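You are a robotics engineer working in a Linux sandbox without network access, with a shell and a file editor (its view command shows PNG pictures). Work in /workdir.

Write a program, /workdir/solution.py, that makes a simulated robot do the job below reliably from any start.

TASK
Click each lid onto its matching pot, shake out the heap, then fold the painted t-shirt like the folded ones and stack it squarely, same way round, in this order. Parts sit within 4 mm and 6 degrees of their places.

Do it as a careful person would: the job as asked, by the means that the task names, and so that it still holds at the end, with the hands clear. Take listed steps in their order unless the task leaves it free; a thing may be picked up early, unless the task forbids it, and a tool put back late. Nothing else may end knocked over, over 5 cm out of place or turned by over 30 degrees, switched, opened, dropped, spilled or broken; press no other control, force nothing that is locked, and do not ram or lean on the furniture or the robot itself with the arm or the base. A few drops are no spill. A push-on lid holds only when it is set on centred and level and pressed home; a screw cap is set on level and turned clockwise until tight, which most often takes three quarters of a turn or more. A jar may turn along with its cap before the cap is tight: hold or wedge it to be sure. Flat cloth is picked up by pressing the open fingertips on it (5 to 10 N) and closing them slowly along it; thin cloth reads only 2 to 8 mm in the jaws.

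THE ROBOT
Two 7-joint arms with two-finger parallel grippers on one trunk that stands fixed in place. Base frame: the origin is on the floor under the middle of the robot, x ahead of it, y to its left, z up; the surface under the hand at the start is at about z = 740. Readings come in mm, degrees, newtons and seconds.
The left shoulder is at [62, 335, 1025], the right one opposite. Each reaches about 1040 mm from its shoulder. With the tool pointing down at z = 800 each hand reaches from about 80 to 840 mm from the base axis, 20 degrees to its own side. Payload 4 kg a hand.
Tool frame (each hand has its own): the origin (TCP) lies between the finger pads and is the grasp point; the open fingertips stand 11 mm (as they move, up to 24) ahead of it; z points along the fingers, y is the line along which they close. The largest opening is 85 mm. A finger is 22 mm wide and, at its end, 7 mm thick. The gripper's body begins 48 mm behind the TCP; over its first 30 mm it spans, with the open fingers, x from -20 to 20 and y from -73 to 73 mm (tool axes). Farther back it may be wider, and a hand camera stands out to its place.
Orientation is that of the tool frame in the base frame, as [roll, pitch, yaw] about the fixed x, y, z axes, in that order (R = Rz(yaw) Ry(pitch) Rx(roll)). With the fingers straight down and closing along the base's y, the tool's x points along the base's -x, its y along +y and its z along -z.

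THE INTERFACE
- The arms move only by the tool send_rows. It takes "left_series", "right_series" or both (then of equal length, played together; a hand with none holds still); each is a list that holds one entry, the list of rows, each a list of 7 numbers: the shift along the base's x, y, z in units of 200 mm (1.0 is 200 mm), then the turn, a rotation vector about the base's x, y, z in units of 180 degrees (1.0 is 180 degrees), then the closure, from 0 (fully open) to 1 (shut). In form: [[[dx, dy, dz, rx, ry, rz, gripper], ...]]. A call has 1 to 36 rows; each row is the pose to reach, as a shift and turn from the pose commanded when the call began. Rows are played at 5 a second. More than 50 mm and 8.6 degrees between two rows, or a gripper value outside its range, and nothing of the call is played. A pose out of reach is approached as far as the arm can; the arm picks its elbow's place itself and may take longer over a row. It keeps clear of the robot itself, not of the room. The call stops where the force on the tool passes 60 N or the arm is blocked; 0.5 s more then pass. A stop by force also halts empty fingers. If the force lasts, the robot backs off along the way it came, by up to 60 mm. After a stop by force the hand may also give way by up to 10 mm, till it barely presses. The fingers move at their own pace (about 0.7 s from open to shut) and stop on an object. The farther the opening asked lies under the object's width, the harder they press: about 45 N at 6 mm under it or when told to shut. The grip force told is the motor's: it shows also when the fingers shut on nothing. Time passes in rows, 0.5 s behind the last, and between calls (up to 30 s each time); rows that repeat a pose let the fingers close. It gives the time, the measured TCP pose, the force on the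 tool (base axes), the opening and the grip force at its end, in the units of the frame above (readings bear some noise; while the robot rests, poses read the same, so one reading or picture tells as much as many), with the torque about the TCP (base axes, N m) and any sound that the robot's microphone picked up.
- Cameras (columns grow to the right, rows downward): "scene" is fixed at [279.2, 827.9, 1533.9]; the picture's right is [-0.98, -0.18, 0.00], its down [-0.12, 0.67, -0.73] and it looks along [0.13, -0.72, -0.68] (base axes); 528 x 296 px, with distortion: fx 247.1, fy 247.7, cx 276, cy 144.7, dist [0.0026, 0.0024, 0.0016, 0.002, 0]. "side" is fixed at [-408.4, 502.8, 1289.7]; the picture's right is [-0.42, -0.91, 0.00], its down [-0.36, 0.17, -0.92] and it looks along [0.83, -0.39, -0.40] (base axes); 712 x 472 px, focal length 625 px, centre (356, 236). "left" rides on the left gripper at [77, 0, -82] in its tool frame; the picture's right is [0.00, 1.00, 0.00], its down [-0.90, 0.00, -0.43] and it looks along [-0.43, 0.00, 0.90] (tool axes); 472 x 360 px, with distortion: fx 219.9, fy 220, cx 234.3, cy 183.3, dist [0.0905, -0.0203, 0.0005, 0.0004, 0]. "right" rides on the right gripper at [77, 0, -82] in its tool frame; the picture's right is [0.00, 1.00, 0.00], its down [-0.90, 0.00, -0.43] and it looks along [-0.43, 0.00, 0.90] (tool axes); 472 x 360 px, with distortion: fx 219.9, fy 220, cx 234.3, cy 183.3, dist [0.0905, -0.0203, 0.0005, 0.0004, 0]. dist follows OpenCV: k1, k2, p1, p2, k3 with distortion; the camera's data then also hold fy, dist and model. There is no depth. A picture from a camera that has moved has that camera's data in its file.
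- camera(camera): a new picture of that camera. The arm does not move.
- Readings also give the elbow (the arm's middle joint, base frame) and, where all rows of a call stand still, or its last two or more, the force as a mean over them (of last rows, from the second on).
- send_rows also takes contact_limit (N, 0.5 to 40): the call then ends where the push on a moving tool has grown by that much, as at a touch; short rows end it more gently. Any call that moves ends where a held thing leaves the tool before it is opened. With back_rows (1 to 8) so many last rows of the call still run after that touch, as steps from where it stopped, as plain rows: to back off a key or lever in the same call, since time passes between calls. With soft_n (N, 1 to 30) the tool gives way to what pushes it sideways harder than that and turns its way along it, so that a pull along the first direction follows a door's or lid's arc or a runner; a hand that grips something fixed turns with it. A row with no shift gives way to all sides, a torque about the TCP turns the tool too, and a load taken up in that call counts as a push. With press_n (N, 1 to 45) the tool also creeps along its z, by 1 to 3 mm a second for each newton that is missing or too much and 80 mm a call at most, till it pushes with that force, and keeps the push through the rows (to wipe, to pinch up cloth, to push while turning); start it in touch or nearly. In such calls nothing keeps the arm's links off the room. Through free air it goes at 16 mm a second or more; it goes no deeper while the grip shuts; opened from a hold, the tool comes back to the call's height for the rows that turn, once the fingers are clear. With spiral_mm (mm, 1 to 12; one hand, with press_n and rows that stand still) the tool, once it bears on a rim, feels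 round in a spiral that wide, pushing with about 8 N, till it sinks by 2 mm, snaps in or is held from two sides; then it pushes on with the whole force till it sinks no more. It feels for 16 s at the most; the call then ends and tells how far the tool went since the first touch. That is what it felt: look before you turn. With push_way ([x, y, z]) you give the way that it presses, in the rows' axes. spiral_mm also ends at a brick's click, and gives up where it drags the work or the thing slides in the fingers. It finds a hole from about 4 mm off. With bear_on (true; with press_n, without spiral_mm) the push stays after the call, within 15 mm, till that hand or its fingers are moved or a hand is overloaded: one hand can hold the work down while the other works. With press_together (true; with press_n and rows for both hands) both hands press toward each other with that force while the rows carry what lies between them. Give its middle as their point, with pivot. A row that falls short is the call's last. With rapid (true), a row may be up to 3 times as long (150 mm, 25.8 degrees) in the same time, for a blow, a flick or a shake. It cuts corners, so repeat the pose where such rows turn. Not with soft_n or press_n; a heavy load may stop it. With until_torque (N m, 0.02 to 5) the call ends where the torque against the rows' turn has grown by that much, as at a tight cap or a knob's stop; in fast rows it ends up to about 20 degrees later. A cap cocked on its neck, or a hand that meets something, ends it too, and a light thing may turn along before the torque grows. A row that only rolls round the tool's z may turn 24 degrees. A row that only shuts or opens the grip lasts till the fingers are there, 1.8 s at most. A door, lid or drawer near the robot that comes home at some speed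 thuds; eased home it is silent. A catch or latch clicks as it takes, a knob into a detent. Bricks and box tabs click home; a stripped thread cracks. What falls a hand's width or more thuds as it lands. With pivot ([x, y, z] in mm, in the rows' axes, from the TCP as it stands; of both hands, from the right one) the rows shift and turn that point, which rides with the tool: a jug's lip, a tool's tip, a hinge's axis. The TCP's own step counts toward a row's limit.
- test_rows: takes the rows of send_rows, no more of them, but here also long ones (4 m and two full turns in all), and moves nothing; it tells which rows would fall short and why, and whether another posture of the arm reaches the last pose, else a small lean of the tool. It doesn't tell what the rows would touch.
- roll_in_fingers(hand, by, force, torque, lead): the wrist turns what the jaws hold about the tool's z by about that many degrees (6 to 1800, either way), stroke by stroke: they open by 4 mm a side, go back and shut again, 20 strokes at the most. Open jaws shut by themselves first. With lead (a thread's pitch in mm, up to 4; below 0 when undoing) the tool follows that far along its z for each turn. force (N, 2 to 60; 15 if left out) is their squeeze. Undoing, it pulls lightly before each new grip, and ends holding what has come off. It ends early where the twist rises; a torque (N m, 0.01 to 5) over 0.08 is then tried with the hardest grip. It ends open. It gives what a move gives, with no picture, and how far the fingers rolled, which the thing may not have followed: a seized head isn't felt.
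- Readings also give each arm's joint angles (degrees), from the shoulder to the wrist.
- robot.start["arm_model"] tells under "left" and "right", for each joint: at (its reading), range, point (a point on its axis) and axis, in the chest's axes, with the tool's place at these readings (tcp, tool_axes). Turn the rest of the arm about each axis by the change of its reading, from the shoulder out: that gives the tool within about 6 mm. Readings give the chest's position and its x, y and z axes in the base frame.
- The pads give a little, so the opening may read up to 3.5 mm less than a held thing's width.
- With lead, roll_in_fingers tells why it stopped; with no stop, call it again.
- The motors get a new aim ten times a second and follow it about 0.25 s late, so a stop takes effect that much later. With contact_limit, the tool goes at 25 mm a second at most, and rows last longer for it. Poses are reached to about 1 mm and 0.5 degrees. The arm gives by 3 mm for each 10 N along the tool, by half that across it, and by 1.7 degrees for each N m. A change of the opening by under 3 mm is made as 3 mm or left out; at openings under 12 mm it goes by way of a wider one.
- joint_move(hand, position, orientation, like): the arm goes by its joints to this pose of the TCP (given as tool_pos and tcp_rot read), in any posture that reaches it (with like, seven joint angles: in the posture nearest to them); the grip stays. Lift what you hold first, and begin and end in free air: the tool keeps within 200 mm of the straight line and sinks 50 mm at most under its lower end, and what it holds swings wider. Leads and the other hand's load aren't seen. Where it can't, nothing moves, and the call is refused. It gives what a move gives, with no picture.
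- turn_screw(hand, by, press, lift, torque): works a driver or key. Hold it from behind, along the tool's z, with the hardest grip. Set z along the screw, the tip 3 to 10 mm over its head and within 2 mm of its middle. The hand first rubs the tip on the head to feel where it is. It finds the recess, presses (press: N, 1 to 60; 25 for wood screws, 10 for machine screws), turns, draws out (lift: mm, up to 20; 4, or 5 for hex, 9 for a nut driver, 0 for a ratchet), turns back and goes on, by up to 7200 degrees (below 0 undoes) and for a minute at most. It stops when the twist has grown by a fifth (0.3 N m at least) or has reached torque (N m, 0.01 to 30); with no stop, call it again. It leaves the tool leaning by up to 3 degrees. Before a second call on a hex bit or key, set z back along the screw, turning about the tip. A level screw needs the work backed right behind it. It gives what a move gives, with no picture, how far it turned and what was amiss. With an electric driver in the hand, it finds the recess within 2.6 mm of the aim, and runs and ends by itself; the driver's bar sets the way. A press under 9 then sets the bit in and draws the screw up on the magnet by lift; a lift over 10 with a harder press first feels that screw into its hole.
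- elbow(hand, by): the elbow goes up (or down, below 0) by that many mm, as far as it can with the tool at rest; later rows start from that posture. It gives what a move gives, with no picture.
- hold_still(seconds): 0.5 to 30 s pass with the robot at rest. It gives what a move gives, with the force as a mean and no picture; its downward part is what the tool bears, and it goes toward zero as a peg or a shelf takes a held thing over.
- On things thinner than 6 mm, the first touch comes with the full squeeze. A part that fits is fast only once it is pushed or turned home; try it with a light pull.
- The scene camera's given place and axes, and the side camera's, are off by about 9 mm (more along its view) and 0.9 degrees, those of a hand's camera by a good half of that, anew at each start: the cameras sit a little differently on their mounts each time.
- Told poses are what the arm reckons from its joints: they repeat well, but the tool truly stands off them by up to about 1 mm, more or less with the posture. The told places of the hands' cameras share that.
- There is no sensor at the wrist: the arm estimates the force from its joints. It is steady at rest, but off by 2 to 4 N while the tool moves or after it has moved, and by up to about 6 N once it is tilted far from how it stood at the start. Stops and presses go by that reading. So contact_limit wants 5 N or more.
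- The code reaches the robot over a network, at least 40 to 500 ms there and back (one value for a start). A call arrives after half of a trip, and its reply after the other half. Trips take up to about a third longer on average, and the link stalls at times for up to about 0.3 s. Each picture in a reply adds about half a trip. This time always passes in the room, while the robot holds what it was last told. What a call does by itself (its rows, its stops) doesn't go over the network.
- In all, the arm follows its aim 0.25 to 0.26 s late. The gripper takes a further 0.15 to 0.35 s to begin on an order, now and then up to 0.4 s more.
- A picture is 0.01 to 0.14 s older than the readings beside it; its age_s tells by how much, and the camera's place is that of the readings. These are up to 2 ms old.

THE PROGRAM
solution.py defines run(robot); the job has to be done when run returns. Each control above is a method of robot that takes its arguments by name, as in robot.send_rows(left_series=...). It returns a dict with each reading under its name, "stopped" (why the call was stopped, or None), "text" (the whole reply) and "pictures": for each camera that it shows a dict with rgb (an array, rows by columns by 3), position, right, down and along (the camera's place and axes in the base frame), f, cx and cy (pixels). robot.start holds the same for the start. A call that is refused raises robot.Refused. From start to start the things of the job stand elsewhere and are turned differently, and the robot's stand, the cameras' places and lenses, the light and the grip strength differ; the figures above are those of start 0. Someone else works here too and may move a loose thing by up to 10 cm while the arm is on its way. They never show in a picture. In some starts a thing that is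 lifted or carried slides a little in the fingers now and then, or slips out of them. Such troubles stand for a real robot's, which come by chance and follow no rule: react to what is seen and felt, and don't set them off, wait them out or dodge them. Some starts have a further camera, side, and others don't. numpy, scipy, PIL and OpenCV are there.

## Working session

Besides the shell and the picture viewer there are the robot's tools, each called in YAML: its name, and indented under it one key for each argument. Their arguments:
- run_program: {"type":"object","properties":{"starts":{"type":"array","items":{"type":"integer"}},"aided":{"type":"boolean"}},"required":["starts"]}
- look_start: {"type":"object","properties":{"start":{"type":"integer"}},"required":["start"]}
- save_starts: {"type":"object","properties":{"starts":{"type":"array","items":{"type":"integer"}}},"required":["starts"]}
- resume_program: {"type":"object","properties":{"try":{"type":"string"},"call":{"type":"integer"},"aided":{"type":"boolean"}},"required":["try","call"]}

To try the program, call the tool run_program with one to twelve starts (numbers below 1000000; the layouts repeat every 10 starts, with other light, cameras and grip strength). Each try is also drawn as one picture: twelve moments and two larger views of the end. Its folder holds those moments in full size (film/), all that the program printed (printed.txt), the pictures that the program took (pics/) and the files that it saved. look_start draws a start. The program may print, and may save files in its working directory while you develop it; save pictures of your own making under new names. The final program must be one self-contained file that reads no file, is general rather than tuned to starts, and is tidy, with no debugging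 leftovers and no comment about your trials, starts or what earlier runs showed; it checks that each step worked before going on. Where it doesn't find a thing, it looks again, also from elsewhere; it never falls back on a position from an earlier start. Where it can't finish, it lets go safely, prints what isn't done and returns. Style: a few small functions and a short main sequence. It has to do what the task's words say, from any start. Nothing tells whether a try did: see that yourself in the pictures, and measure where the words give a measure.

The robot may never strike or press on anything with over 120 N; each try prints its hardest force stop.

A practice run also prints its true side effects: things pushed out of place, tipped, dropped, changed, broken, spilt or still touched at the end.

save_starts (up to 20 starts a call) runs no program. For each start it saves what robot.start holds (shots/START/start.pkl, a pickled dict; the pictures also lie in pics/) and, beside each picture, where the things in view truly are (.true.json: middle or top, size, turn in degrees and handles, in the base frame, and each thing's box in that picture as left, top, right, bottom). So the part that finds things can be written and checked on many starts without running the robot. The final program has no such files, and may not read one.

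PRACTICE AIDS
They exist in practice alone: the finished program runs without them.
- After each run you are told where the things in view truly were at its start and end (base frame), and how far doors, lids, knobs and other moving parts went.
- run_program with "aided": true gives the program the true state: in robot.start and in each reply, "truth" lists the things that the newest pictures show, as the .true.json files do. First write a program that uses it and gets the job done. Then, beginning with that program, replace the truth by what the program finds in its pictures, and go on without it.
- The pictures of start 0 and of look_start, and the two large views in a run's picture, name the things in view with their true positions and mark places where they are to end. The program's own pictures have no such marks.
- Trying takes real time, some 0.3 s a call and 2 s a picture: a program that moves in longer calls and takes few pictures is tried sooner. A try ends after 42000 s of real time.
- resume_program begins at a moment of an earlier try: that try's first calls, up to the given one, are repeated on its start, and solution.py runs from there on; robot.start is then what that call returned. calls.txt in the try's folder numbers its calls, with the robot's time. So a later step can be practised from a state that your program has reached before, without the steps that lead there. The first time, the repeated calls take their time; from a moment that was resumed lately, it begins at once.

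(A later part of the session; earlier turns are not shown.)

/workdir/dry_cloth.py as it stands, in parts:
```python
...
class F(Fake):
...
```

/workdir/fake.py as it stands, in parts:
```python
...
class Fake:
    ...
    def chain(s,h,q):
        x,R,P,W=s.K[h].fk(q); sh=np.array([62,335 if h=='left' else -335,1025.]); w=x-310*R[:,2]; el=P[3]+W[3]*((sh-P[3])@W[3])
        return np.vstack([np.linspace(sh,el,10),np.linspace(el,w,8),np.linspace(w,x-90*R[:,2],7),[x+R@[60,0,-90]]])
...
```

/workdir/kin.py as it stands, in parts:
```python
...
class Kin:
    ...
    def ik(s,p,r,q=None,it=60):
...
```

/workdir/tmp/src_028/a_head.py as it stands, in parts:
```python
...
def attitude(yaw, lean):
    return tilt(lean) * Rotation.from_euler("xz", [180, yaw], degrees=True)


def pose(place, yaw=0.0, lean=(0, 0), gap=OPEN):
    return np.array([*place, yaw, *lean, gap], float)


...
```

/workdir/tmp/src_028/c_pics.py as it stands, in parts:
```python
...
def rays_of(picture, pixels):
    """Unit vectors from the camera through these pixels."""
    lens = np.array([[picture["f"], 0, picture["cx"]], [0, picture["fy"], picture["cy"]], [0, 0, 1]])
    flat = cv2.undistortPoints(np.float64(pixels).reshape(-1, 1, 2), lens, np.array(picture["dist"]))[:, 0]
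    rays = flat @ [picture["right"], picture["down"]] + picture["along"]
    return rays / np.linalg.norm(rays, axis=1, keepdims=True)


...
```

View /workdir/runs/028_start107/film.png

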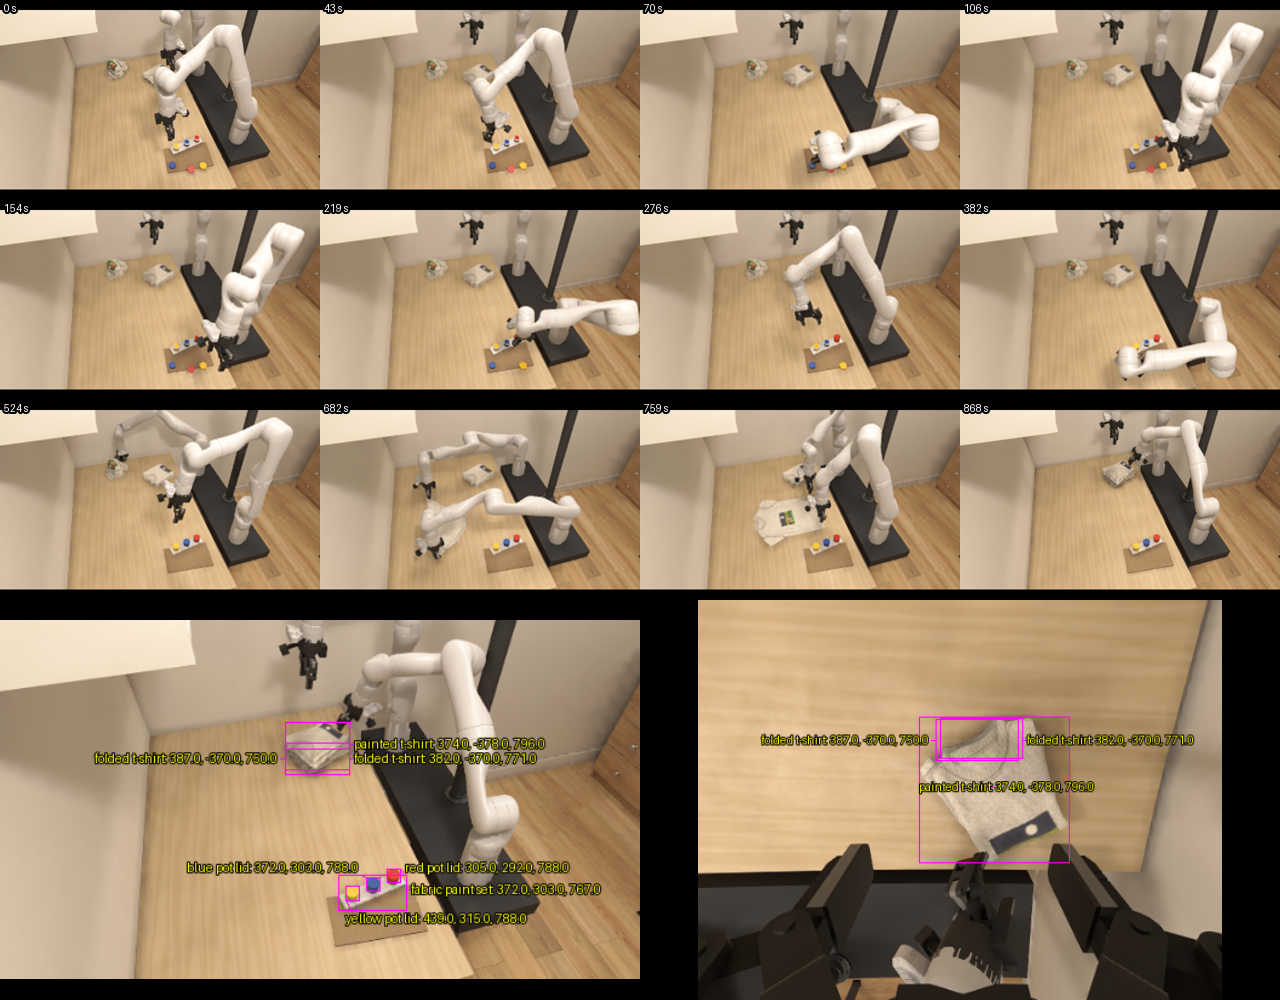

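```bash
cd /workdir && for d in runs/02[0-8]_start*; do s=${d##*start}; l=$(grep -A3 '^carried' $d/log.txt 2>/dev/null | grep '^elbow left' | head -1); [ -n "$l" ] && echo "$((s%10)) $d $l"; done | sort | cut -c1-200; cat fake.py
```

```text
0 runs/020_start70 elbow left -111 [85.1, 50.1, 1337.9] [342.0, -231.0, 889.0, 111.0, 9.0, -22.0, 36.0] [86.4, 41.4, 40.7, 91.4, -49.6, 39.6, -135.1]
0 runs/024_start80 elbow left -109 [85.9, 54.9, 1342.1] [339.0, -226.0, 889.0, 111.0, 8.0, -22.0, 36.0] [86.0, 40.5, 39.9, 92.7, -49.8, 39.0, -133.8]
0 runs/028_start100 elbow left -107 [84.0, 56.0, 1342.8] [338.0, -227.0, 889.0, 111.0, 9.0, -22.0, 36.0] [86.3, 40.3, 39.3, 92.9, -48.6, 37.8, -135.7]
1 runs/020_start71 elbow left -110 [79.1, 10.9, 1299.1] [329.0, -309.0, 888.0, 109.0, 9.0, -23.0, 36.0] [87.9, 48.8, 41.4, 76.7, -47.4, 45.4, -144.3]
1 runs/028_start131 elbow left -92 [93.9, 21.9, 1310.0] [324.0, -311.0, 892.0, 109.0, 8.0, -23.0, 36.0] [84.9, 46.8, 34.6, 76.7, -41.4, 42.9, -147.9]
2 runs/020_start72 elbow left -29 [178.1, 153.1, 1388.1] [328.0, -125.0, 889.0, 80.0, -4.0, -23.0, 36.0] [57.9, 30.2, 12.7, 103.8, -41.7, 38.6, -96.7]
2 runs/020_start82 elbow left -45 [167.0, 142.9, 1385.9] [326.0, -126.0, 889.0, 81.0, -4.0, -24.0, 36.0] [61.9, 30.5, 18.8, 104.6, -47.6, 40.5, -92.0]
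2 runs/028_start112 elbow left -67 [146.0, 127.9, 1383.9] [320.0, -130.0, 889.0, 82.0, -3.0, -25.0, 36.0] [68.5, 31.1, 27.0, 105.7, -53.3, 42.3, -89.2]
3 runs/020_start73 elbow left -85 [157.7, 45.9, 1318.9] [370.0, -252.0, 889.0, 85.0, -1.0, -24.0, 36.0] [72.2, 45.2, 31.7, 79.4, -51.0, 51.6, -107.3]
3 runs/024_start83 elbow left -84 [156.0, 44.9, 1318.9] [362.0, -255.0, 889.0, 86.0, -2.0, -24.0, 36.0] [72.5, 45.1, 31.4, 79.5, -51.2, 51.7, -108.0]
3 runs/028_start133 elbow left -65 [170.2, 59.1, 1328.2] [362.0, -250.0, 889.0, 85.0, -2.0, -24.0, 36.0] [69.2, 43.6, 24.7, 80.1, -45.4, 48.5, -110.6]
4 runs/020_start64 elbow left -82 [141.9, 31.0, 1308.8] [330.0, -288.0, 888.0, 80.0, -3.0, -24.0, 36.0] [75.9, 47.0, 31.3, 75.7, -50.5, 52.9, -108.4]
4 runs/024_start74 elbow left -83 [137.0, 34.0, 1314.0] [323.0, -285.0, 890.0, 81.0, -3.0, -24.0, 36.0] [76.5, 46.2, 31.3, 76.8, -50.1, 52.5, -109.6]
4 runs/028_start104 elbow left -82 [137.0, 32.0, 1311.8] [326.0, -290.0, 896.0, 82.0, -3.0, -24.0, 36.0] [76.7, 46.5, 31.8, 74.7, -48.8, 53.8, -112.1]
5 runs/024_start85 elbow left -73 [171.9, 35.9, 1304.1] [374.0, -281.0, 890.0, 85.0, -2.0, -24.0, 36.0] [70.3, 48.0, 28.4, 72.1, -47.7, 53.2, -112.6]
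5 runs/028_start125 elbow left -71 [173.0, 41.9, 1309.9] [377.0, -277.0, 896.0, 86.0, -2.0, -24.0, 36.0] [69.7, 47.0, 27.5, 72.5, -46.2, 53.1, -114.2]
5 runs/028_start5 elbow left -65 [177.1, 42.0, 1308.0] [375.0, -280.0, 891.0, 86.0, -2.0, -24.0, 36.0] [69.0, 47.3, 25.4, 72.2, -44.4, 51.9, -115.0]
6 runs/028_start116 elbow left -56 [181.9, 75.0, 1336.9] [368.0, -231.0, 891.0, 83.0, -3.0, -24.0, 36.0] [65.7, 41.8, 21.7, 82.5, -44.2, 48.0, -106.8]
7 runs/024_start77 elbow left -92 [45.9, 4.0, 1290.9] [257.0, -358.0, 889.0, 116.0, 11.0, -22.0, 36.0] [93.6, 50.3, 35.7, 70.5, -32.5, 43.5, -171.5]
8 runs/020_start78 elbow left -77 [157.1, 107.1, 1367.9] [384.0, -143.0, 888.0, 96.0, 3.0, -24.0, 36.0] [68.0, 34.9, 29.8, 99.4, -51.6, 40.7, -104.3]
8 runs/024_start88 elbow left -102 [135.0, 87.1, 1359.9] [378.0, -149.0, 889.0, 98.0, 3.0, -24.0, 36.0] [74.5, 36.6, 38.3, 99.5, -56.7, 43.7, -103.1]
8 runs/028_start138 elbow left -56 [165.9, 125.0, 1377.1] [379.0, -145.0, 896.0, 97.0, 3.0, -24.0, 36.0] [64.1, 32.9, 22.5, 99.2, -44.8, 37.8, -110.7]
8 runs/028_start8 elbow left -55 [170.0, 128.0, 1377.0] [376.0, -137.0, 890.0, 96.0, 2.0, -24.0, 36.0] [62.9, 32.8, 21.9, 100.4, -46.1, 38.0, -107.8]
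9 runs/020_start69 elbow left -83 [114.1, 68.0, 1350.1] [293.0, -234.0, 889.0, 85.0, -2.0, -24.0, 36.0] [79.7, 39.0, 31.1, 91.6, -51.3, 44.7, -107.5]
9 runs/028_start139 elbow left -69 [123.0, 76.0, 1354.1] [288.0, -235.0, 889.0, 84.0, -2.0, -24.0, 36.0] [77.4, 38.1, 26.2, 91.6, -47.5, 42.6, -109.9]
"""Kinematic stand-in for the robot: checks row limits and reach, counts time."""
import numpy as np, pickle, json, copy
from scipy.spatial.transform import Rotation as Rot
from kin import Kin
class Refused(Exception): pass
class Fake:
    Refused=Refused
    def __init__(s,n,truth=None):
        s.start=pickle.load(open(f'/workdir/shots/{n}/start.pkl','rb')); s.start['truth']=json.load(open(f'/workdir/shots/{n}/pics/000_scene.true.json'))['things']
        s.r=dict(s.start,text=""); s.K={h:Kin(s.start,h) for h in ('left','right')}; s.n=0
    def send_rows(s,left_series=None,right_series=None,rapid=False,**kw):
        s.n+=1; r=dict(s.r); k=3 if rapid else 1; track={}
        for h,se in (('left',left_series),('right',right_series)):
            if not se: continue
            p0=np.array(r[h+'_tool_pos']); r0=Rot.from_euler('xyz',r[h+'_tcp_rot'],degrees=True); pp,pr=p0,r0; worst=(0,0,None); 
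            for row in se[0]:
                p=p0+200*np.array(row[:3]); R=Rot.from_rotvec(np.pi*np.array(row[3:6]))*r0
                if np.linalg.norm(p-pp)>50*k or np.degrees((R*pr.inv()).magnitude())>8.6*k: print('!! ROW TOO LONG',s.n,h,np.linalg.norm(p-pp),np.degrees((R*pr.inv()).magnitude()))
                q,e,a,P=s.K[h].ik(p,R); pp,pr=p,R; track.setdefault(h,[]).append(s.chain(h,q))
                if e>max(worst[0],1.5): worst=(int(e),int(a),p.round().tolist(),q.round().tolist())
                if P[3:,2].min()<850: print('!! low link',s.n,h,P[3:,2].round())
            if worst[0]: print('!! REACH',s.n,h,worst)
            r[h+'_tool_pos']=p.tolist(); r[h+'_tcp_rot']=R.as_euler('xyz',degrees=True).tolist(); r[h+'_finger_gap']=max(4,85*(1-row[6])); n=len(se[0]); r[h+'_joint angles']=q.round(1).tolist()
        r['t']=r['t']+n*0.2+0.7; s.r=r
        for h in s.K:
            track.setdefault(h,[s.chain(h,s.K[h].q)]*n); r[h+'_elbow']=track[h][-1][9].round().tolist()
        d=min(np.linalg.norm(a[:,None]-b,axis=2).min() for a,b in zip(track['left'],track['right']))
        if d<135: print('!! arms near',s.n,round(d))
        e=np.array(track['right'])[:,9]
        if e[:,0].min()<0 or e[:,1].min()<-470: print('!! right elbow',s.n,e.min(0).round())
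        return r
    def chain(s,h,q):
        x,R,P,W=s.K[h].fk(q); sh=np.array([62,335 if h=='left' else -335,1025.]); w=x-310*R[:,2]; el=P[3]+W[3]*((sh-P[3])@W[3])
        return np.vstack([np.linspace(sh,el,10),np.linspace(el,w,8),np.linspace(w,x-90*R[:,2],7),[x+R@[60,0,-90]]])
    def joint_move(s,hand,position,orientation,like):
        q,e,a,P=s.K[hand].ik(np.array(position),Rot.from_euler('xyz',orientation,degrees=True),np.array(like,float))
        if e>1.5: print('!! joint_move',e)
        s.r=dict(s.r,**{hand+'_tool_pos':position,hand+'_tcp_rot':orientation,hand+'_joint angles':q.round(1).tolist()}); return s.r
    def camera(s,camera): s.r=dict(s.r,t=s.r['t']+0.3); return {'pictures':s.r['pictures'],'text':'taken','truth':s.start['truth']}
    def elbow(s,hand,by):
        p=np.array(s.r[hand+'_tool_pos']); R=Rot.from_euler('xyz',s.r[hand+'_tcp_rot'],degrees=True); K=s.K[hand]; sh=s.chain(hand,K.q)[0]; w=s.chain(hand,K.q)[17]
        q=K.ik(p,R,np.array([-np.degrees(np.arctan2(*(w-sh)[1::-1]))*np.sign(-K.ax[0][2]),35,0,70,0,60,K.q[6]]))[0]
        s.r=dict(s.r,**{hand+'_elbow':s.chain(hand,q)[9].round().tolist()}); return s.r
    def hold_still(s,seconds): s.r=dict(s.r,t=s.r['t']+seconds); return s.r
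```

```bash
cd /workdir && cat kin.py && cat > tmp/j7.py <<'EOF'
import sys; sys.path.insert(0,'/workdir')
from dry_cloth import *
f=F(107); K=f.K['left']
def scan(p):
    R=m.attitude(p[3],p[4:6]); out=[]
    for j3 in (-20,0,15,30,45):
        q,e,a,P=K.ik(p[:3],R,np.array([75+j3*.5,50,j3,70,-j3,43,-150.]))
        el=f.chain('left',q)[9]; out.append((int(q[2]),int(q[6]),el[:2].round().astype(int).tolist(),int(e)))
    return out
for yaw,lean in ((118,(12,-21)),(100,(4,-24)),(95,(2,-24)),(90,(0,-24)),(100,(-6,-24)),(118,(-6,-24)),(118,(-12,-30))):
    print(yaw,lean,scan(m.pose([253,-356,830],yaw,lean,0)))
EOF
python tmp/j7.py
```

```text
import numpy as np
from scipy.spatial.transform import Rotation as Rot
from scipy.optimize import least_squares
class Kin:
    def __init__(s,start,h):
        m=start['arm_model'][h]; s.at=np.array(m['at']); s.rng=np.array(m['range']); s.pt=np.array(m['point'])+[0,0,1024.8]; s.ax=np.array(m['axis']); s.ax/=np.linalg.norm(s.ax,axis=1)[:,None]
        s.tcp=np.array(m['tcp'])+[0,0,1024.8]; s.R=Rot.from_matrix(np.array(m['tool_axes']).T).as_matrix(); s.q=s.at.copy()
    def fk(s,q):
        R=np.eye(3); t=np.zeros(3); P=[];W=[]
        for i in range(7):
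            P.append(R@s.pt[i]+t); W.append(R@s.ax[i])
            r=Rot.from_rotvec(s.ax[i]*np.radians(q[i]-s.at[i])).as_matrix()
            t=t+R@(s.pt[i]-r@s.pt[i]); R=R@r
        return R@s.tcp+t,R@s.R,np.array(P),np.array(W)
    def ik(s,p,r,q=None,it=60):
        q=(s.q if q is None else q).copy(); Rt=r.as_matrix()
        for k in range(it):
            x,R,P,W=s.fk(q)
            e=np.r_[(p-x)/300,Rot.from_matrix(Rt@R.T).as_rotvec()]
            if np.linalg.norm(e)<1e-3: break
            J=np.vstack([np.cross(W,x-P).T/300,W.T])
            mid=s.rng.mean(1); half=(s.rng[:,1]-s.rng[:,0])/2
            w=np.clip(1.02-np.abs((q-mid)/half)**8,0.02,1)
            Jw=J*w
            dq=w*(Jw.T@np.linalg.solve(Jw@Jw.T+1e-3*np.eye(6),e))
            dq*=min(1,0.2/np.abs(dq).max())
            q=np.clip(q+np.degrees(dq),s.rng[:,0],s.rng[:,1])
        s.q=q; return q,np.linalg.norm(e[:3])*300,np.degrees(np.linalg.norm(e[3:])),P
118 (12, -21) [(33, -173, [44, -14], 0), (34, -172, [41, -15], 0), (36, -170, [36, -16], 0), (41, -166, [22, -21], 0), (48, -162, [4, -27], 0)]
100 (4, -24) [(-1, -169, [164, 20], 0), (5, -162, [145, 14], 0), (13, -155, [123, 7], 0), (23, -147, [97, -2], 0), (33, -140, [68, -13], 0)]
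95 (2, -24) [(-8, -167, [189, 26], 0), (0, -158, [163, 19], 0), (9, -150, [139, 10], 0), (19, -142, [112, 1], 0), (30, -135, [82, -11], 0)]
90 (0, -24) [(-13, -164, [209, 32], 0), (-2, -153, [180, 22], 0), (6, -145, [154, 13], 0), (16, -137, [127, 3], 0), (28, -129, [96, -9], 0)]
100 (-6, -24) [(-15, -165, [231, 35], 0), (-4, -156, [202, 24], 0), (5, -149, [176, 14], 0), (15, -142, [148, 2], 0), (27, -136, [117, -12], 0)]
118 (-6, -24) [(0, -171, [190, 19], 0), (5, -167, [175, 13], 0), (12, -162, [155, 5], 0), (23, -156, [130, -6], 0), (34, -151, [102, -19], 0)]
118 (-12, -30) [(-17, -167, [257, 50], 0), (-8, -160, [233, 40], 0), (0, -153, [208, 28], 0), (11, -146, [177, 13], 0), (24, -141, [145, -4], 0)]
```

```bash
cd /workdir && cat src/d_discs.py src/e_lids.py
```

```text
# ---------------------------------------------------------------- finding lids and pots

PAINTS = {"red": (1.0, -1.0, 0.0, -0.09), "yellow": (0.0, 1.0, -1.0, -0.10), "blue": (-1.0, 0.0, 1.0, 0.08)}
LID_RADIUS, LID_HEIGHT, PAINT_RADIUS = 19.2, 12.0, 14.0
CIRCLE = heading(np.arange(0, 360, 10.0)).T


class Disc:
    """The top of a lid or the paint in a pot's mouth; a tool along its axis has its lean."""

    def __init__(self, colour, is_lid, centre, lean=(0, 0)):
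        self.colour, self.is_lid, self.centre, self.lean = colour, is_lid, np.array(centre, float), np.array(lean, float)
        self.upturned = False

    def rim(self, centre, lean, swell=0.0):
        radius = (LID_RADIUS if self.is_lid else PAINT_RADIUS) + swell
        return centre + radius * CIRCLE @ (tilt(lean).as_matrix().T)[:2]


def paint_mask(picture, colour):
    rgb = cv2.GaussianBlur(picture["rgb"].astype(np.float32), (0, 0), 0.6)
    share = rgb / (rgb.sum(2, keepdims=True) + 25)
    strength = {name: share @ np.float32(w[:3]) + w[3] for name, w in PAINTS.items()}
    strength["red"] -= np.maximum(strength["yellow"], 0)
    return cv2.morphologyEx(np.uint8(strength[colour] > 0.12), cv2.MORPH_OPEN, np.ones((3, 3)))


def round_patches(picture, colour):
    """For each round patch of this colour: the camera's place, the ray to it and the angle it spans."""
    for contour in cv2.findContours(paint_mask(picture, colour), cv2.RETR_EXTERNAL, cv2.CHAIN_APPROX_NONE)[0]:
        sides = cv2.minAreaRect(contour)[1]
        if min(sides) > max(6, 0.45 * max(sides)) and cv2.contourArea(contour) > 0.7 * np.prod(sides):
            rays = rays_of(picture, contour)
            middle = unit(rays.mean(0))
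            yield picture["position"], middle, 2 * np.arccos((rays @ middle).min())


def meeting_point(patches, guess):
    """The point nearest to the rays that pass the guess closely."""
    rays = [(eye, np.eye(3) - np.outer(ray, ray)) for eye, ray, _ in patches if np.linalg.norm(np.cross(guess - eye, ray)) < 10]
    rays.append((guess, 0.02 * np.eye(3)))
    return np.linalg.solve(sum(across for _, across in rays), sum(across @ eye for eye, across in rays))


def spot_disc(pictures, colour, is_lid, other=None):
    """Where the views agree on a round patch of this colour, size and height, or None."""
    radius, heights = (LID_RADIUS, np.arange(6, 16, 3)) if is_lid else (PAINT_RADIUS, np.arange(38, 62, 3))
    patches = [patch for picture in pictures for patch in round_patches(picture, colour) if patch[1][2] < -0.3]
    if other:
        patches = [patch for patch in patches if np.linalg.norm(np.cross(other.centre - patch[0], patch[1])) > 20]
    if not patches:
        return None
    places = np.array([eye + ray * (TABLE + h - eye[2]) / ray[2] for eye, ray, _ in patches for h in heights])
    score = 0
    for eye, ray, span in patches:
        miss = np.linalg.norm(np.cross(places - eye, ray), axis=1)
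        size = span * np.linalg.norm(places - eye, axis=1) / (2 * radius)
        score += np.exp(-(miss / 14) ** 2 - ((size - 1) / 0.18) ** 2)
    if score.max() > 0.5 * min(2, len(pictures)):
        return Disc(colour, is_lid, meeting_point(patches, places[np.argmax(score)]) + [0, 0, is_lid * LID_HEIGHT / 2])


def looks_hollow(pictures, lid):
    """Whether the lid shows the shaded wall of its inside."""
    rings = np.array([lid.rim(lid.centre, lid.lean, -inset) for inset in (4, 6, 8, 11, 14)])
    faces = [sample(np.float32(picture["rgb"]), project(picture, rings)).sum(2) for picture in pictures]
    note("hollow?", lid.colour, np.round([np.percentile(face, 5) / np.percentile(face, 60) for face in faces], 2))
    return np.median([np.percentile(face, 5) / np.percentile(face, 60) for face in faces]) < 0.68


def disc_outline(picture, disc):
    """Pixels on the first sharp edge round the disc's middle, or None where this view shows no such face."""
    rgb, expected = without_fingers(picture, picture["rgb"]), project(picture, disc.rim(disc.centre, disc.lean))
    middle, size = expected.mean(0), np.ptp(expected, axis=0).max() / 2
    if expected.min() < -50:
        return None
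    steps = np.arange(0, 1.7 * size + 3, 0.25)
    for _ in range(3):
        rays = sample(rgb, middle + CIRCLE[:, None] * steps[:, None])
        slope = np.linalg.norm(ndimage.gaussian_filter1d(rays, 2.5, axis=1, order=1), axis=2)
        slope = np.nan_to_num(slope, nan=-1.0)
        sharp = slope > np.maximum(0.35 * np.median(slope.max(1)), 1.0)
        peaks = sharp[:, 1:-1] & (slope[:, 1:-1] >= slope[:, :-2]) & (slope[:, 1:-1] > slope[:, 2:]) & (slope[:, 2:] > 0)
        edge = (middle + CIRCLE * steps[np.argmax(peaks, 1) + 1, None])[peaks.any(1)]
        if len(edge) < 28:
            return None
        middle = edge.mean(0)
    shape = expected - expected.mean(0)
    misfit = ((edge - middle) @ CIRCLE.T - (shape @ CIRCLE.T).max(0)).max(1)
    return edge if np.percentile(np.abs(misfit), 80) < 0.2 * size else None


def outline_error(picture, rim, edge):
    """How many pixels each edge point lies outside the picture of the rim."""
    return (edge @ CIRCLE.T - (project(picture, rim) @ CIRCLE.T).max(0)).max(1)


def fit_discs(pictures, loose, in_set, calibrate=False):
    """Fit the discs to their outlines; those in the set share one axis. Returns the mounts' corrections, or None."""
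    discs = loose + in_set
    seen = [(p, i, edge) for p in pictures for i, d in enumerate(discs) if (edge := disc_outline(p, d)) is not None]
    if any(sum(i == k for _, i, _ in seen) < 2 for k in range(len(discs))):
        return None
    groups = [min(i, len(loose)) for i in range(len(discs))]
    start = [np.ravel([d.centre for d in discs]), np.zeros(2 * max(groups) + 2), np.zeros(2), np.zeros(12 * calibrate)]
    cuts = np.cumsum([len(part) for part in start[:-1]])

    def unpack(x):
        centres, leans, swell, mounts = np.split(x, cuts)
        return centres.reshape(-1, 3), leans.reshape(-1, 2), swell, dict(zip(HANDS, mounts.reshape(-1, 6)))

    def errors(x):
        centres, leans, swell, mounts = unpack(x)
        rims = [d.rim(c, leans[g], swell[int(d.is_lid)]) for d, c, g in zip(discs, centres, groups)]
        cameras = {id(p): remounted(p, mounts[p["hand"]]) if mounts else p for p in pictures}
        terms = [outline_error(cameras[id(p)], rims[i], edge) for p, i, edge in seen]
        pots = np.array([c for d, c in zip(discs, centres) if not d.is_lid]).reshape(-1, 3)
        terms.append(3 * np.diff(pots @ pointing(leans[-1])))
        terms += [mount * np.repeat([0.1, 1.0], 3) for mount in mounts.values()]
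        return np.concatenate(terms + [swell, 0.02 * leans.ravel()])

    start = np.concatenate(start)
    fit = least_squares(errors, start, bounds=(start - 30, start + 30), loss="soft_l1", f_scale=0.4, ftol=1e-4, max_nfev=40)
    centres, leans, _, mounts = unpack(fit.x)
    for disc, centre, group in zip(discs, centres, groups):
        lies_flat = disc.is_lid and centre[2] < TABLE + 30 and np.hypot(*leans[group]) < 6
        disc.centre, disc.lean = centre, leans[group] * (not lies_flat)
    return mounts


# ---------------------------------------------------------------- capping the pots

AROUND = ((-80, (-10, -25)), (0, (-20, 0)), (80, (-10, 25)), (130, (-10, 0)))
SEAT_HEIGHT, LID_GAP, LID_GRIP = 6.0, 56.0, 28.0
FREE_PLACE = (520, 70)


def wide_views(arms):
    for target in ((470, 450), (700, 450), (470, 150), (750, 100)):
        yield arms.look(LEFT, np.array([*target, TABLE]), 450)


def find_paints(arms):
    """A picture that shows the coloured discs, and their middle."""
    for picture in wide_views(arms):
        discs = [spot_disc([picture], colour, is_lid) for colour in PAINTS for is_lid in (True, False)]
        places = [disc.centre for disc in discs if disc]
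        if len(places) >= 3:
            return picture, (np.min(places, 0) + np.max(places, 0)) / 2
    raise Trouble("the paint set is not to be seen")


def calibrate(arms, pictures, lids, pots):
    """Make the discs' places exact, and with them how the hands' cameras sit on their mounts; returns whether that worked."""
    for _ in range(2):
        mounts = fit_discs(pictures, lids, pots, calibrate=True)
        if mounts is None:
            return False
        pictures = [remounted(picture, mounts[picture["hand"]]) for picture in pictures]
        arms.mounts = {hand: arms.mounts[hand] + mounts[hand] for hand in HANDS}
    return True


def survey_paints(arms):
    """Find the lids and the pots from all round; returns both by colour."""
    for distance in (300, 370, 260):
        first, middle = find_paints(arms)
        pictures = [first] + [arms.look(LEFT, middle, distance, yaw, lean) for yaw, lean in AROUND]
        arms.park(LEFT)
        pictures += [arms.look(RIGHT, middle, distance + 100, yaw, lean) for yaw, lean in ((10, (10, 35)), (80, (5, 35)))]
        arms.park(RIGHT)
        lids = {colour: spot_disc(pictures, colour, True) for colour in PAINTS}
        pots = {colour: spot_disc(pictures, colour, False, lids[colour]) for colour in PAINTS}
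        if all([*lids.values(), *pots.values()]) and calibrate(arms, pictures, [*lids.values()], [*pots.values()]):
            return lids, pots
    raise Trouble("a lid or a pot is not to be seen")


def tool_over(disc, hold, height, gap):
    """The pose whose fingertips, shut on a lid with the hold's yaw and pitch, have its top at this height over the disc."""
    yaw, pitch = hold
    rotation = tilt(disc.lean) * Rotation.from_euler("yxz", [pitch, 180, yaw], degrees=True)
    middle = disc.centre - (height - LID_HEIGHT / 2) * pointing(disc.lean)
    return pose_of(middle - rotation.apply([0, 0, tip_ahead(2 * LID_RADIUS) - 3.5 + 9 * heading(abs(pitch))[1]]), rotation, gap)


def best_hold(lid, pot, others):
    """How to turn the hand on the lid so that it reaches both places and has room for its fingers."""
    def cost(hold):
        yaw, pitch = hold
        ends = [tool_over(lid, hold, 0, LID_GAP), tool_over(pot, hold, SEAT_HEIGHT, LID_GAP)]
        across = heading(yaw + 90)
        room = min(np.linalg.norm(lid.centre[:2] + side * across - other.centre[:2]) for side in (-45, 45) for other in [pot, *others])
        return (abs(pitch) + 0.03 * abs(yaw) + 0.4 * abs(across @ lid.lean) + max(0, 60 - room)
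                + 3 * sum(abs(overreach(LEFT, end[:3], end[4:6])) for end in ends))

    return min(((yaw, pitch) for yaw in range(-110, 111, 10) for pitch in range(-30, 31, 5)), key=cost)


def still_there(picture, disc, within=2.5):
    eye, body = picture["position"], disc.centre + disc.is_lid * LID_HEIGHT / 2 * pointing(disc.lean)
    misses = [np.linalg.norm(np.cross(body - eye, ray)) for _, ray, _ in round_patches(picture, disc.colour)]
    edge = disc_outline(picture, disc)
    if edge is not None:
        misses.append(np.linalg.norm(np.cross(disc.centre - eye, unit(rays_of(picture, edge).mean(0)))))
    return min(misses, default=np.inf) < within


def measure(pictures, disc):
    """Make the disc's place exact, or mark a lid as upturned; returns whether the pictures allow either."""
    disc.upturned = disc.is_lid and disc.centre[2] < TABLE + 30 and looks_hollow(pictures[:3], disc)
    return disc.upturned or fit_discs(pictures, [disc], []) is not None


def locate(arms, old, other=None):
    """Measure a lid or a pot anew from close by; if it has gone, search ever wider for it, passing over the other."""
    place = old.centre
    for attempt in range(5):
        pictures = [arms.look(LEFT, place, 220, yaw, lean, TABLE + 160) for yaw, lean in ((-60, (-12, -20)), (0, (-25, 0)), (60, (-12, 20)))]
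        if attempt:
            pictures += [arms.look(LEFT, place, 380, yaw, lean) for yaw, lean in AROUND[:3]]
        disc = Disc(old.colour, old.is_lid, old.centre, old.lean)
        if sum(still_there(picture, old, 4.0) for picture in pictures) >= 2 and measure(pictures, disc):
            note("stayed", disc.colour, disc.is_lid, attempt, disc.upturned, disc.centre.round(1), (disc.centre - old.centre).round(1), disc.lean.round(1))
            return disc
        disc = spot_disc(pictures, old.colour, old.is_lid, other)
        if attempt and not disc:
            disc = next(filter(None, (spot_disc([picture], old.colour, old.is_lid, other) for picture in wide_views(arms))), None)
        if disc and np.linalg.norm(disc.centre[:2] - place[:2]) > 45:
            place = disc.centre
        elif disc and measure(pictures, disc):
            note("found", disc.colour, disc.is_lid, attempt, disc.upturned, disc.centre.round(1), (disc.centre - old.centre).round(1), disc.lean.round(1))
            return disc
    raise Trouble(f"the {old.colour} {'lid' if old.is_lid else 'pot'} is not to be found")


def hover_over(arms, disc, hover, other=None):
    """Go to the pose `hover(disc)` and see that the disc still lies there; returns it as last measured."""
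    moved = True
    for _ in range(4):
        arms.travel({LEFT: hover(disc)}, *((TABLE + 92, 25) if holds_lid(arms, LEFT) else (TABLE + 120, 90)))
        if not moved or still_there(arms.picture(LEFT), disc):
            return disc
        old, disc = disc, locate(arms, disc, other)
        moved = np.linalg.norm(disc.centre - old.centre) > 2.5
    raise Trouble(f"the {disc.colour} things do not lie still")


def holds_lid(arms, hand):
    return arms.grip[hand] == LID_GRIP and abs(arms.gap(hand) - 2 * LID_RADIUS) < 3.5


def check_lid_held(arms, hand=LEFT):
    if not holds_lid(arms, hand):
        raise Trouble("the lid is not in the fingers")


def grasp_lid(arms, hand, lid, hold):
    down = tool_over(lid, hold, 0, LID_GAP)
    arms.move({hand: [tool_over(lid, hold, 12, LID_GAP), down, down, but(down, gap=LID_GRIP)]}, step=[20, 6, 6, 6])
    note("grasp", hand, hold, arms.gap(hand), arms.readings[hand + "_force"], arms.readings[hand + "_elbow"])
    check_lid_held(arms, hand)


def release_lid(arms, hand, disc, hold):
    arms.move({hand: [but(arms.at(hand), gap=LID_GAP)] * 2 + [tool_over(disc, hold, 50, LID_GAP)]}, step=25)


def pick_lid(arms, lid, pot, others):
    """Take the lid by its side; returns how the hand is turned on it."""
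    lid = hover_over(arms, lid, lambda disc: tool_over(disc, best_hold(disc, pot, others), 50, LID_GAP), pot)
    hold = best_hold(lid, pot, others)
    grasp_lid(arms, LEFT, lid, hold)
    arms.move({LEFT: tool_over(lid, hold, 40, LID_GRIP)}, step=20)
    check_lid_held(arms)
    return hold


def turn_over(arms, colour, hold):
    """Pass an upturned lid to the right hand, which lays it down the right way up; returns it as it lies there."""
    given, taken = (Disc(colour, True, (560, 230 + side * LID_HEIGHT / 2, TABLE + 190), (0, -90 * side)) for side in (1, -1))
    laid, offer, crosswise = Disc(colour, True, (*FREE_PLACE, TABLE + LID_HEIGHT + 1)), (15, hold[1]), (75, -30)
    arms.travel({LEFT: tool_over(given, offer, 0, LID_GRIP), RIGHT: pose([520, -40, TABLE + 240], 45, (0, 45), LID_GAP)})
    for distance in (130, 60):
        arms.travel({RIGHT: tool_over(taken, crosswise, distance, LID_GAP)})
    grasp_lid(arms, RIGHT, taken, crosswise)
    snap(arms)
    release_lid(arms, LEFT, given, offer)
    arms.park(LEFT)
    arms.travel({RIGHT: tool_over(laid, crosswise, 15, LID_GRIP)})
    arms.move({RIGHT: tool_over(laid, crosswise, 0, LID_GRIP)}, step=6)
    release_lid(arms, RIGHT, laid, crosswise)
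    arms.park(RIGHT)
    return laid


def free_hands(arms):
    """Open and withdraw both hands; a lid that they hold is first lowered onto the free middle of the table."""
    for hand in (RIGHT, LEFT):
        if holds_lid(arms, hand) and not holds_lid(arms, OTHER[hand]):
            arms.travel({hand: pose([*FREE_PLACE, TABLE + 55], arms.at(hand)[3], gap=LID_GRIP)})
            arms.move({hand: but(arms.at(hand), z=TABLE + 15)}, step=10, contact_limit=6)
        opened = but(arms.at(hand), gap=max(LID_GAP, arms.grip[hand]))
        arms.move({hand: [opened, opened, but(opened, by=-50 * pointing(opened[4:6]))]}, step=25)
        arms.park(hand)


def put_lid(arms, pot, hold):
    """Set the lid on the pot, centred and level, and let go of it; returns the pot as last measured."""
    pot = hover_over(arms, pot, lambda disc: but(tool_over(disc, hold, 36, LID_GRIP), by=(*(-42 * heading(hold[0])), 0)))
    arms.move({LEFT: [tool_over(pot, hold, 36, LID_GRIP)] + [tool_over(pot, hold, 19, LID_GRIP)] * 2}, step=15)
    check_lid_held(arms)
    arms.play({LEFT: [arms.at(LEFT)] * 7}, press_n=10, push_way=pointing(pot.lean).tolist())
    note("set", np.round(arms.at(LEFT)[:3] - tool_over(pot, hold, 0, LID_GRIP)[:3], 1), arms.readings["left_force"], arms.heard)
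    release_lid(arms, LEFT, pot, hold)
    return pot


def snapped(arms):
    return any("snap" in sound or "click" in sound for sound in arms.heard)


def press_lid(arms, lid):
    """Press on the lid's middle with the shut fingertips, harder and harder, until it snaps."""
    axis, yaw = pointing(lid.lean), arms.at(LEFT)[3]
    lean = reachable_lean(LEFT, lid.centre + [0, 0, tip_ahead(0)], lid.lean)
    above, near = (pose(lid.centre - clear * axis - tip_ahead(0) * pointing(lean), yaw, lean, 0) for clear in (40, 5))
    arms.travel({LEFT: above}, TABLE + 120)
    arms.move({LEFT: [above, near]}, step=15)
    for force in (18, 30, 45):
        if not snapped(arms):
            arms.play({LEFT: [arms.at(LEFT)] * 8}, press_n=force, push_way=axis.tolist())
            note("press", force, np.round(arms.at(LEFT)[:3] - near[:3], 1), arms.readings["left_force"], arms.heard)
    for _ in range(3):
        if not snapped(arms) and np.linalg.norm(arms.readings["left_force"]) < 53:
            arms.play({LEFT: [but(arms.at(LEFT), by=2.0 * axis)] * 3})
            note("deeper", np.round(arms.at(LEFT)[:3] - near[:3], 1), arms.readings["left_force"], arms.heard)
    arms.move({LEFT: above}, step=15)
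    arms.move({LEFT: but(above, gap=OPEN, by=(0, 0, 30))})


def sits_on(lid, pot):
    offset, axis = lid.centre - pot.centre, pointing(pot.lean)
    note("sits", offset.round(1), (lid.lean - pot.lean).round(1))
    return np.linalg.norm(np.cross(offset, axis)) < 4 and 0 < -offset @ axis < 14 and np.hypot(*lid.lean - pot.lean) < 12


def cap_pot(arms, lid, pot, others):
    """Returns the lid as it sits on the pot."""
    pot = locate(arms, pot)
    lid = locate(arms, lid, pot)
    for _ in range(6):
        arms.heard.clear()
        try:
            hold = pick_lid(arms, lid, pot, others)
            fail_once(lid)
            if lid.upturned or flip_once(lid):
                lid = turn_over(arms, lid.colour, hold)
            else:
                pot = put_lid(arms, pot, hold)
                lid = Disc(lid.colour, True, pot.centre - SEAT_HEIGHT * pointing(pot.lean), pot.lean)
        except Trouble as trouble:
            note("trouble", trouble)
            free_hands(arms)
        lid = locate(arms, lid, pot)
        if sits_on(lid, pot) and not snapped(arms):
            press_lid(arms, lid)
            lid = locate(arms, lid, pot)
        if sits_on(lid, pot) and snapped(arms):
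            return lid
    raise Trouble(f"the {lid.colour} lid does not click on")


def cap_pots(arms, lids, pots):
    for colour in PAINTS:
        others = [discs[other] for discs in (lids, pots) for other in PAINTS if other != colour]
        lids[colour] = cap_pot(arms, lids[colour], pots[colour], others)
    arms.park(LEFT)
```

```bash
cd /workdir && for s in 107; do sed 's/np.float64//g' runs/028_start$s/log.txt | grep -v '^elbow' | sed '/^bench/q' | cut -c1-210; done
```

```text
variant 1 ['lids']
unwound left 9.4 [-16.4, 16.3, -0.4, 77.1, 0.4, 86.7, 15.9]
unwound right 17.4 [-5.0, -0.5, -10.3, 94.3, 1.0, 76.4, -5.5]
raised [237.1, 491.1, 1371.0] 27.2
raised [280.9, 293.9, 1380.8] 33.6
raised [226.1, 207.0, 1391.0] 41.1
raised [164.0, -221.0, 1418.0] 54.3
unwound right 62.2 [-15.8, -0.5, -20.8, 94.3, 0.8, 76.0, -5.2]
raised [231.1, 496.9, 1370.9] 74.6
raised [210.2, 187.2, 1391.2] 86.0
raised [155.9, -275.0, 1431.1] 98.9
unwound right 106.4 [-19.2, -0.1, -24.3, 93.8, 0.9, 76.3, -5.4]
raised [260.1, 471.1, 1367.1] 119.0
raised [273.9, 304.9, 1386.1] 125.8
raised [226.9, 176.1, 1379.0] 133.0
raised [203.1, -207.1, 1401.0] 146.2
unwound right 154.3 [-17.7, -0.2, -22.5, 94.0, 0.5, 76.3, -5.0]
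raised [159.1, 445.9, 1416.9] 163.5
stayed red False 0 False [303.7 291.2 789.2] [0.5 0.5 0.9] [ 0.9 -0.2]
raised [155.0, 179.1, 1405.9] 174.1
raised [265.1, 491.2, 1355.0] 182.6
raised [319.0, 339.0, 1357.1] 188.7
hollow? red [0.78 0.95 0.98]
stayed red True 0 False [394.4 452.5 756.1] [ 0.  -0.2  0. ] [ -0.2 -18.1]
raised [254.0, 249.0, 1389.1] 195.5
grasp left (30, 0) 38.4 [-1.6, 2.2, 4.6] [233.0, 557.9, 1334.1]
set [ 0.5 -0.5  8.1] [-0.3, -0.1, 4.7] []
raised [159.0, 436.1, 1420.0] 221.9
stayed red True 0 False [304.  291.4 795. ] [ 0.3  0.2 -0.1] [2.8 0.5]
sits [0.2 0.2 5.9] [1.9 0.8]
raised [158.9, 189.1, 1409.1] 232.8
press 18 [-0.3 -1.2 -6.5] [-3.1, -3.0, 18.8] ['heard: snap']
stayed red True 0 False [303.9 291.7 793.3] [-0.1  0.3 -1.7] [ 2.9 -0.1]
sits [0.1 0.5 4.1] [2.  0.1]
raised [163.9, 199.0, 1410.7] 257.5
raised [257.1, 457.1, 1374.0] 265.8
stayed yellow False 0 False [438.  314.4 789.2] [ 0.2 -0.1 -0.1] [ 1.  -0.4]
raised [251.1, 175.0, 1365.9] 276.3
raised [203.8, 511.0, 1376.0] 284.6
hollow? yellow [0.91 0.84 0.96]
stayed yellow True 0 False [325.6 451.  757. ] [1.2 0.4 0.6] [-0. -0.]
raised [209.1, 232.9, 1406.1] 295.6
grasp left (0, 0) 38.4 [-0.2, 0.2, 1.2] [240.9, 457.2, 1382.9]
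set [0.2 0.3 6.7] [-0.4, -0.3, 2.3] []
raised [253.1, 460.0, 1375.0] 321.0
stayed yellow True 0 False [437.9 314.9 794.3] [-0.   0.5 -0.9] [1.  1.6]
sits [-0.1  0.5  5.1] [-0.1  2. ]
raised [247.9, 176.0, 1369.1] 331.4
press 18 [-0.2  0.1 -5.1] [-3.6, 1.4, 17.8] ['heard: snap']
raised [249.9, 479.0, 1370.0] 347.5
stayed yellow True 0 False [438.6 314.5 794.1] [ 0.7 -0.5 -0.2] [1.  1.6]
sits [0.6 0.1 4.9] [-0.1  2. ]
raised [253.0, 189.0, 1371.0] 358.2
raised [196.0, 505.9, 1382.1] 365.9
stayed blue False 0 False [371.4 303.  789.4] [0.9 0.4 0.7] [ 0.4 -0.2]
raised [218.9, 207.1, 1394.0] 376.7
raised [308.0, 489.1, 1325.0] 385.2
raised [366.9, 333.0, 1313.0] 391.2
hollow? blue [0.95 0.97 0.92]
stayed blue True 0 False [486.5 402.6 756.8] [ 0.1 -0.1 -1.5] [-0. -0.]
raised [304.0, 204.1, 1344.0] 397.6
grasp left (0, 0) 38.4 [-0.2, 0.0, 2.0] [312.1, 468.0, 1332.1]
set [-0.8 -0.4  7.9] [0.1, 0.4, 3.0] []
raised [221.9, 407.0, 1405.2] 423.4
raised [263.8, 266.0, 1387.1] 429.4
stayed blue True 0 False [371.  303.2 794.7] [-0.4  0.2 -0.7] [ 2.6 -0.7]
sits [-0.4  0.2  5.3] [ 2.2 -0.5]
raised [204.1, 184.0, 1392.2] 436.2
press 18 [ 0.2 -0.5 -4.4] [-2.2, 0.3, 17.5] []
press 30 [ 0.2 -0.4 -5.7] [-4.7, -0.6, 29.0] ['heard: snap']
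short 10.32526982815666 {'left': array([ 3.68029617e+02,  3.03994568e+02,  8.58824689e+02,  5.99032712e+01,
        2.61948735e+00, -7.04217647e-01,  0.00000000e+00])}
raised [200.9, 468.1, 1396.1] 455.5
stayed blue True 0 False [372.1 303.  794.1] [ 1.2 -0.2 -0.6] [ 3.6 -0.2]
sits [0.7 0.1 4.7] [ 3.2 -0. ]
raised [204.0, 182.7, 1391.9] 466.2
packet pile 481.3 [ 382. -369.] 28.0 177 211 780.8 [-4. 78.]
bench 30.0 -672.5
```

```bash
cd /workdir && ls runs/028_start107/pics | head -60 | tr '\n' ' '; echo; cat runs/028_start107/pics/$(ls runs/028_start107/pics | grep json | grep -v true | sed -n 6p) | head -c 900; ls *.py | tr '\n' ' '; for d in runs/0[12]*_start*; do n=$(sed '/^\(stayed\|packet\|found\)/q' $d/log.txt 2>/dev/null | grep -c '^unwound right'); [ "$n" -gt 2 ] && echo $d $n; done
```

```text
000_left.json 000_left.png 000_right.json 000_right.png 000_scene.json 000_scene.png 000_side.json 000_side.png 007_left.json 007_left.png 011_left.json 011_left.png 016_left.json 016_left.png 021_left.json 021_left.png 026_left.json 026_left.png 031_right.json 031_right.png 036_right.json 036_right.png 043_left.json 043_left.png 047_left.json 047_left.png 052_left.json 052_left.png 056_left.json 056_left.png 061_left.json 061_left.png 066_right.json 066_right.png 071_right.json 071_right.png 078_left.json 078_left.png 082_left.json 082_left.png 087_left.json 087_left.png 092_left.json 092_left.png 097_left.json 097_left.png 102_right.json 102_right.png 106_right.json 106_right.png 113_left.json 113_left.png 118_left.json 118_left.png 121_left.json 121_left.png 126_left.json 126_left.png 131_left.json 131_left.png 
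{"position": [467.3, 454.9, 1059.0], "right": [-0.9656, -0.119, 0.2314], "down": [-0.1134, 0.9928, 0.0374], "along": [-0.2341, 0.0099, -0.9722], "f": 219.9, "cx": 234.3, "cy": 183.3, "fy": 220.0, "dist": [0.0905, -0.0203, 0.0005, 0.0004, 0], "model": "radial", "age_s": 0.094}base.py chain.py choose.py cmpt.py dbg.py dry.py dry_cloth.py dry_fold.py dry_lids.py dry_push.py e1.py e2.py e3.py ed.py fake.py fs.py hs.py hs2.py hs3.py kin.py lt.py m_all.py m_lids.py m_spread.py m_t.py m_x.py ot.py pp.py pst.py pst2.py sat.py show.py sn.py solution.py t1.py t10.py t11.py t2.py t3.py t4.py t5.py t6.py t7.py t8.py t9.py tc.py tg.py tools.py v.py v2.py v3.py vf.py vh.py vi.py vs.py runs/028_start100 3
runs/028_start107 4
runs/028_start138 3
runs/028_start8 3
```

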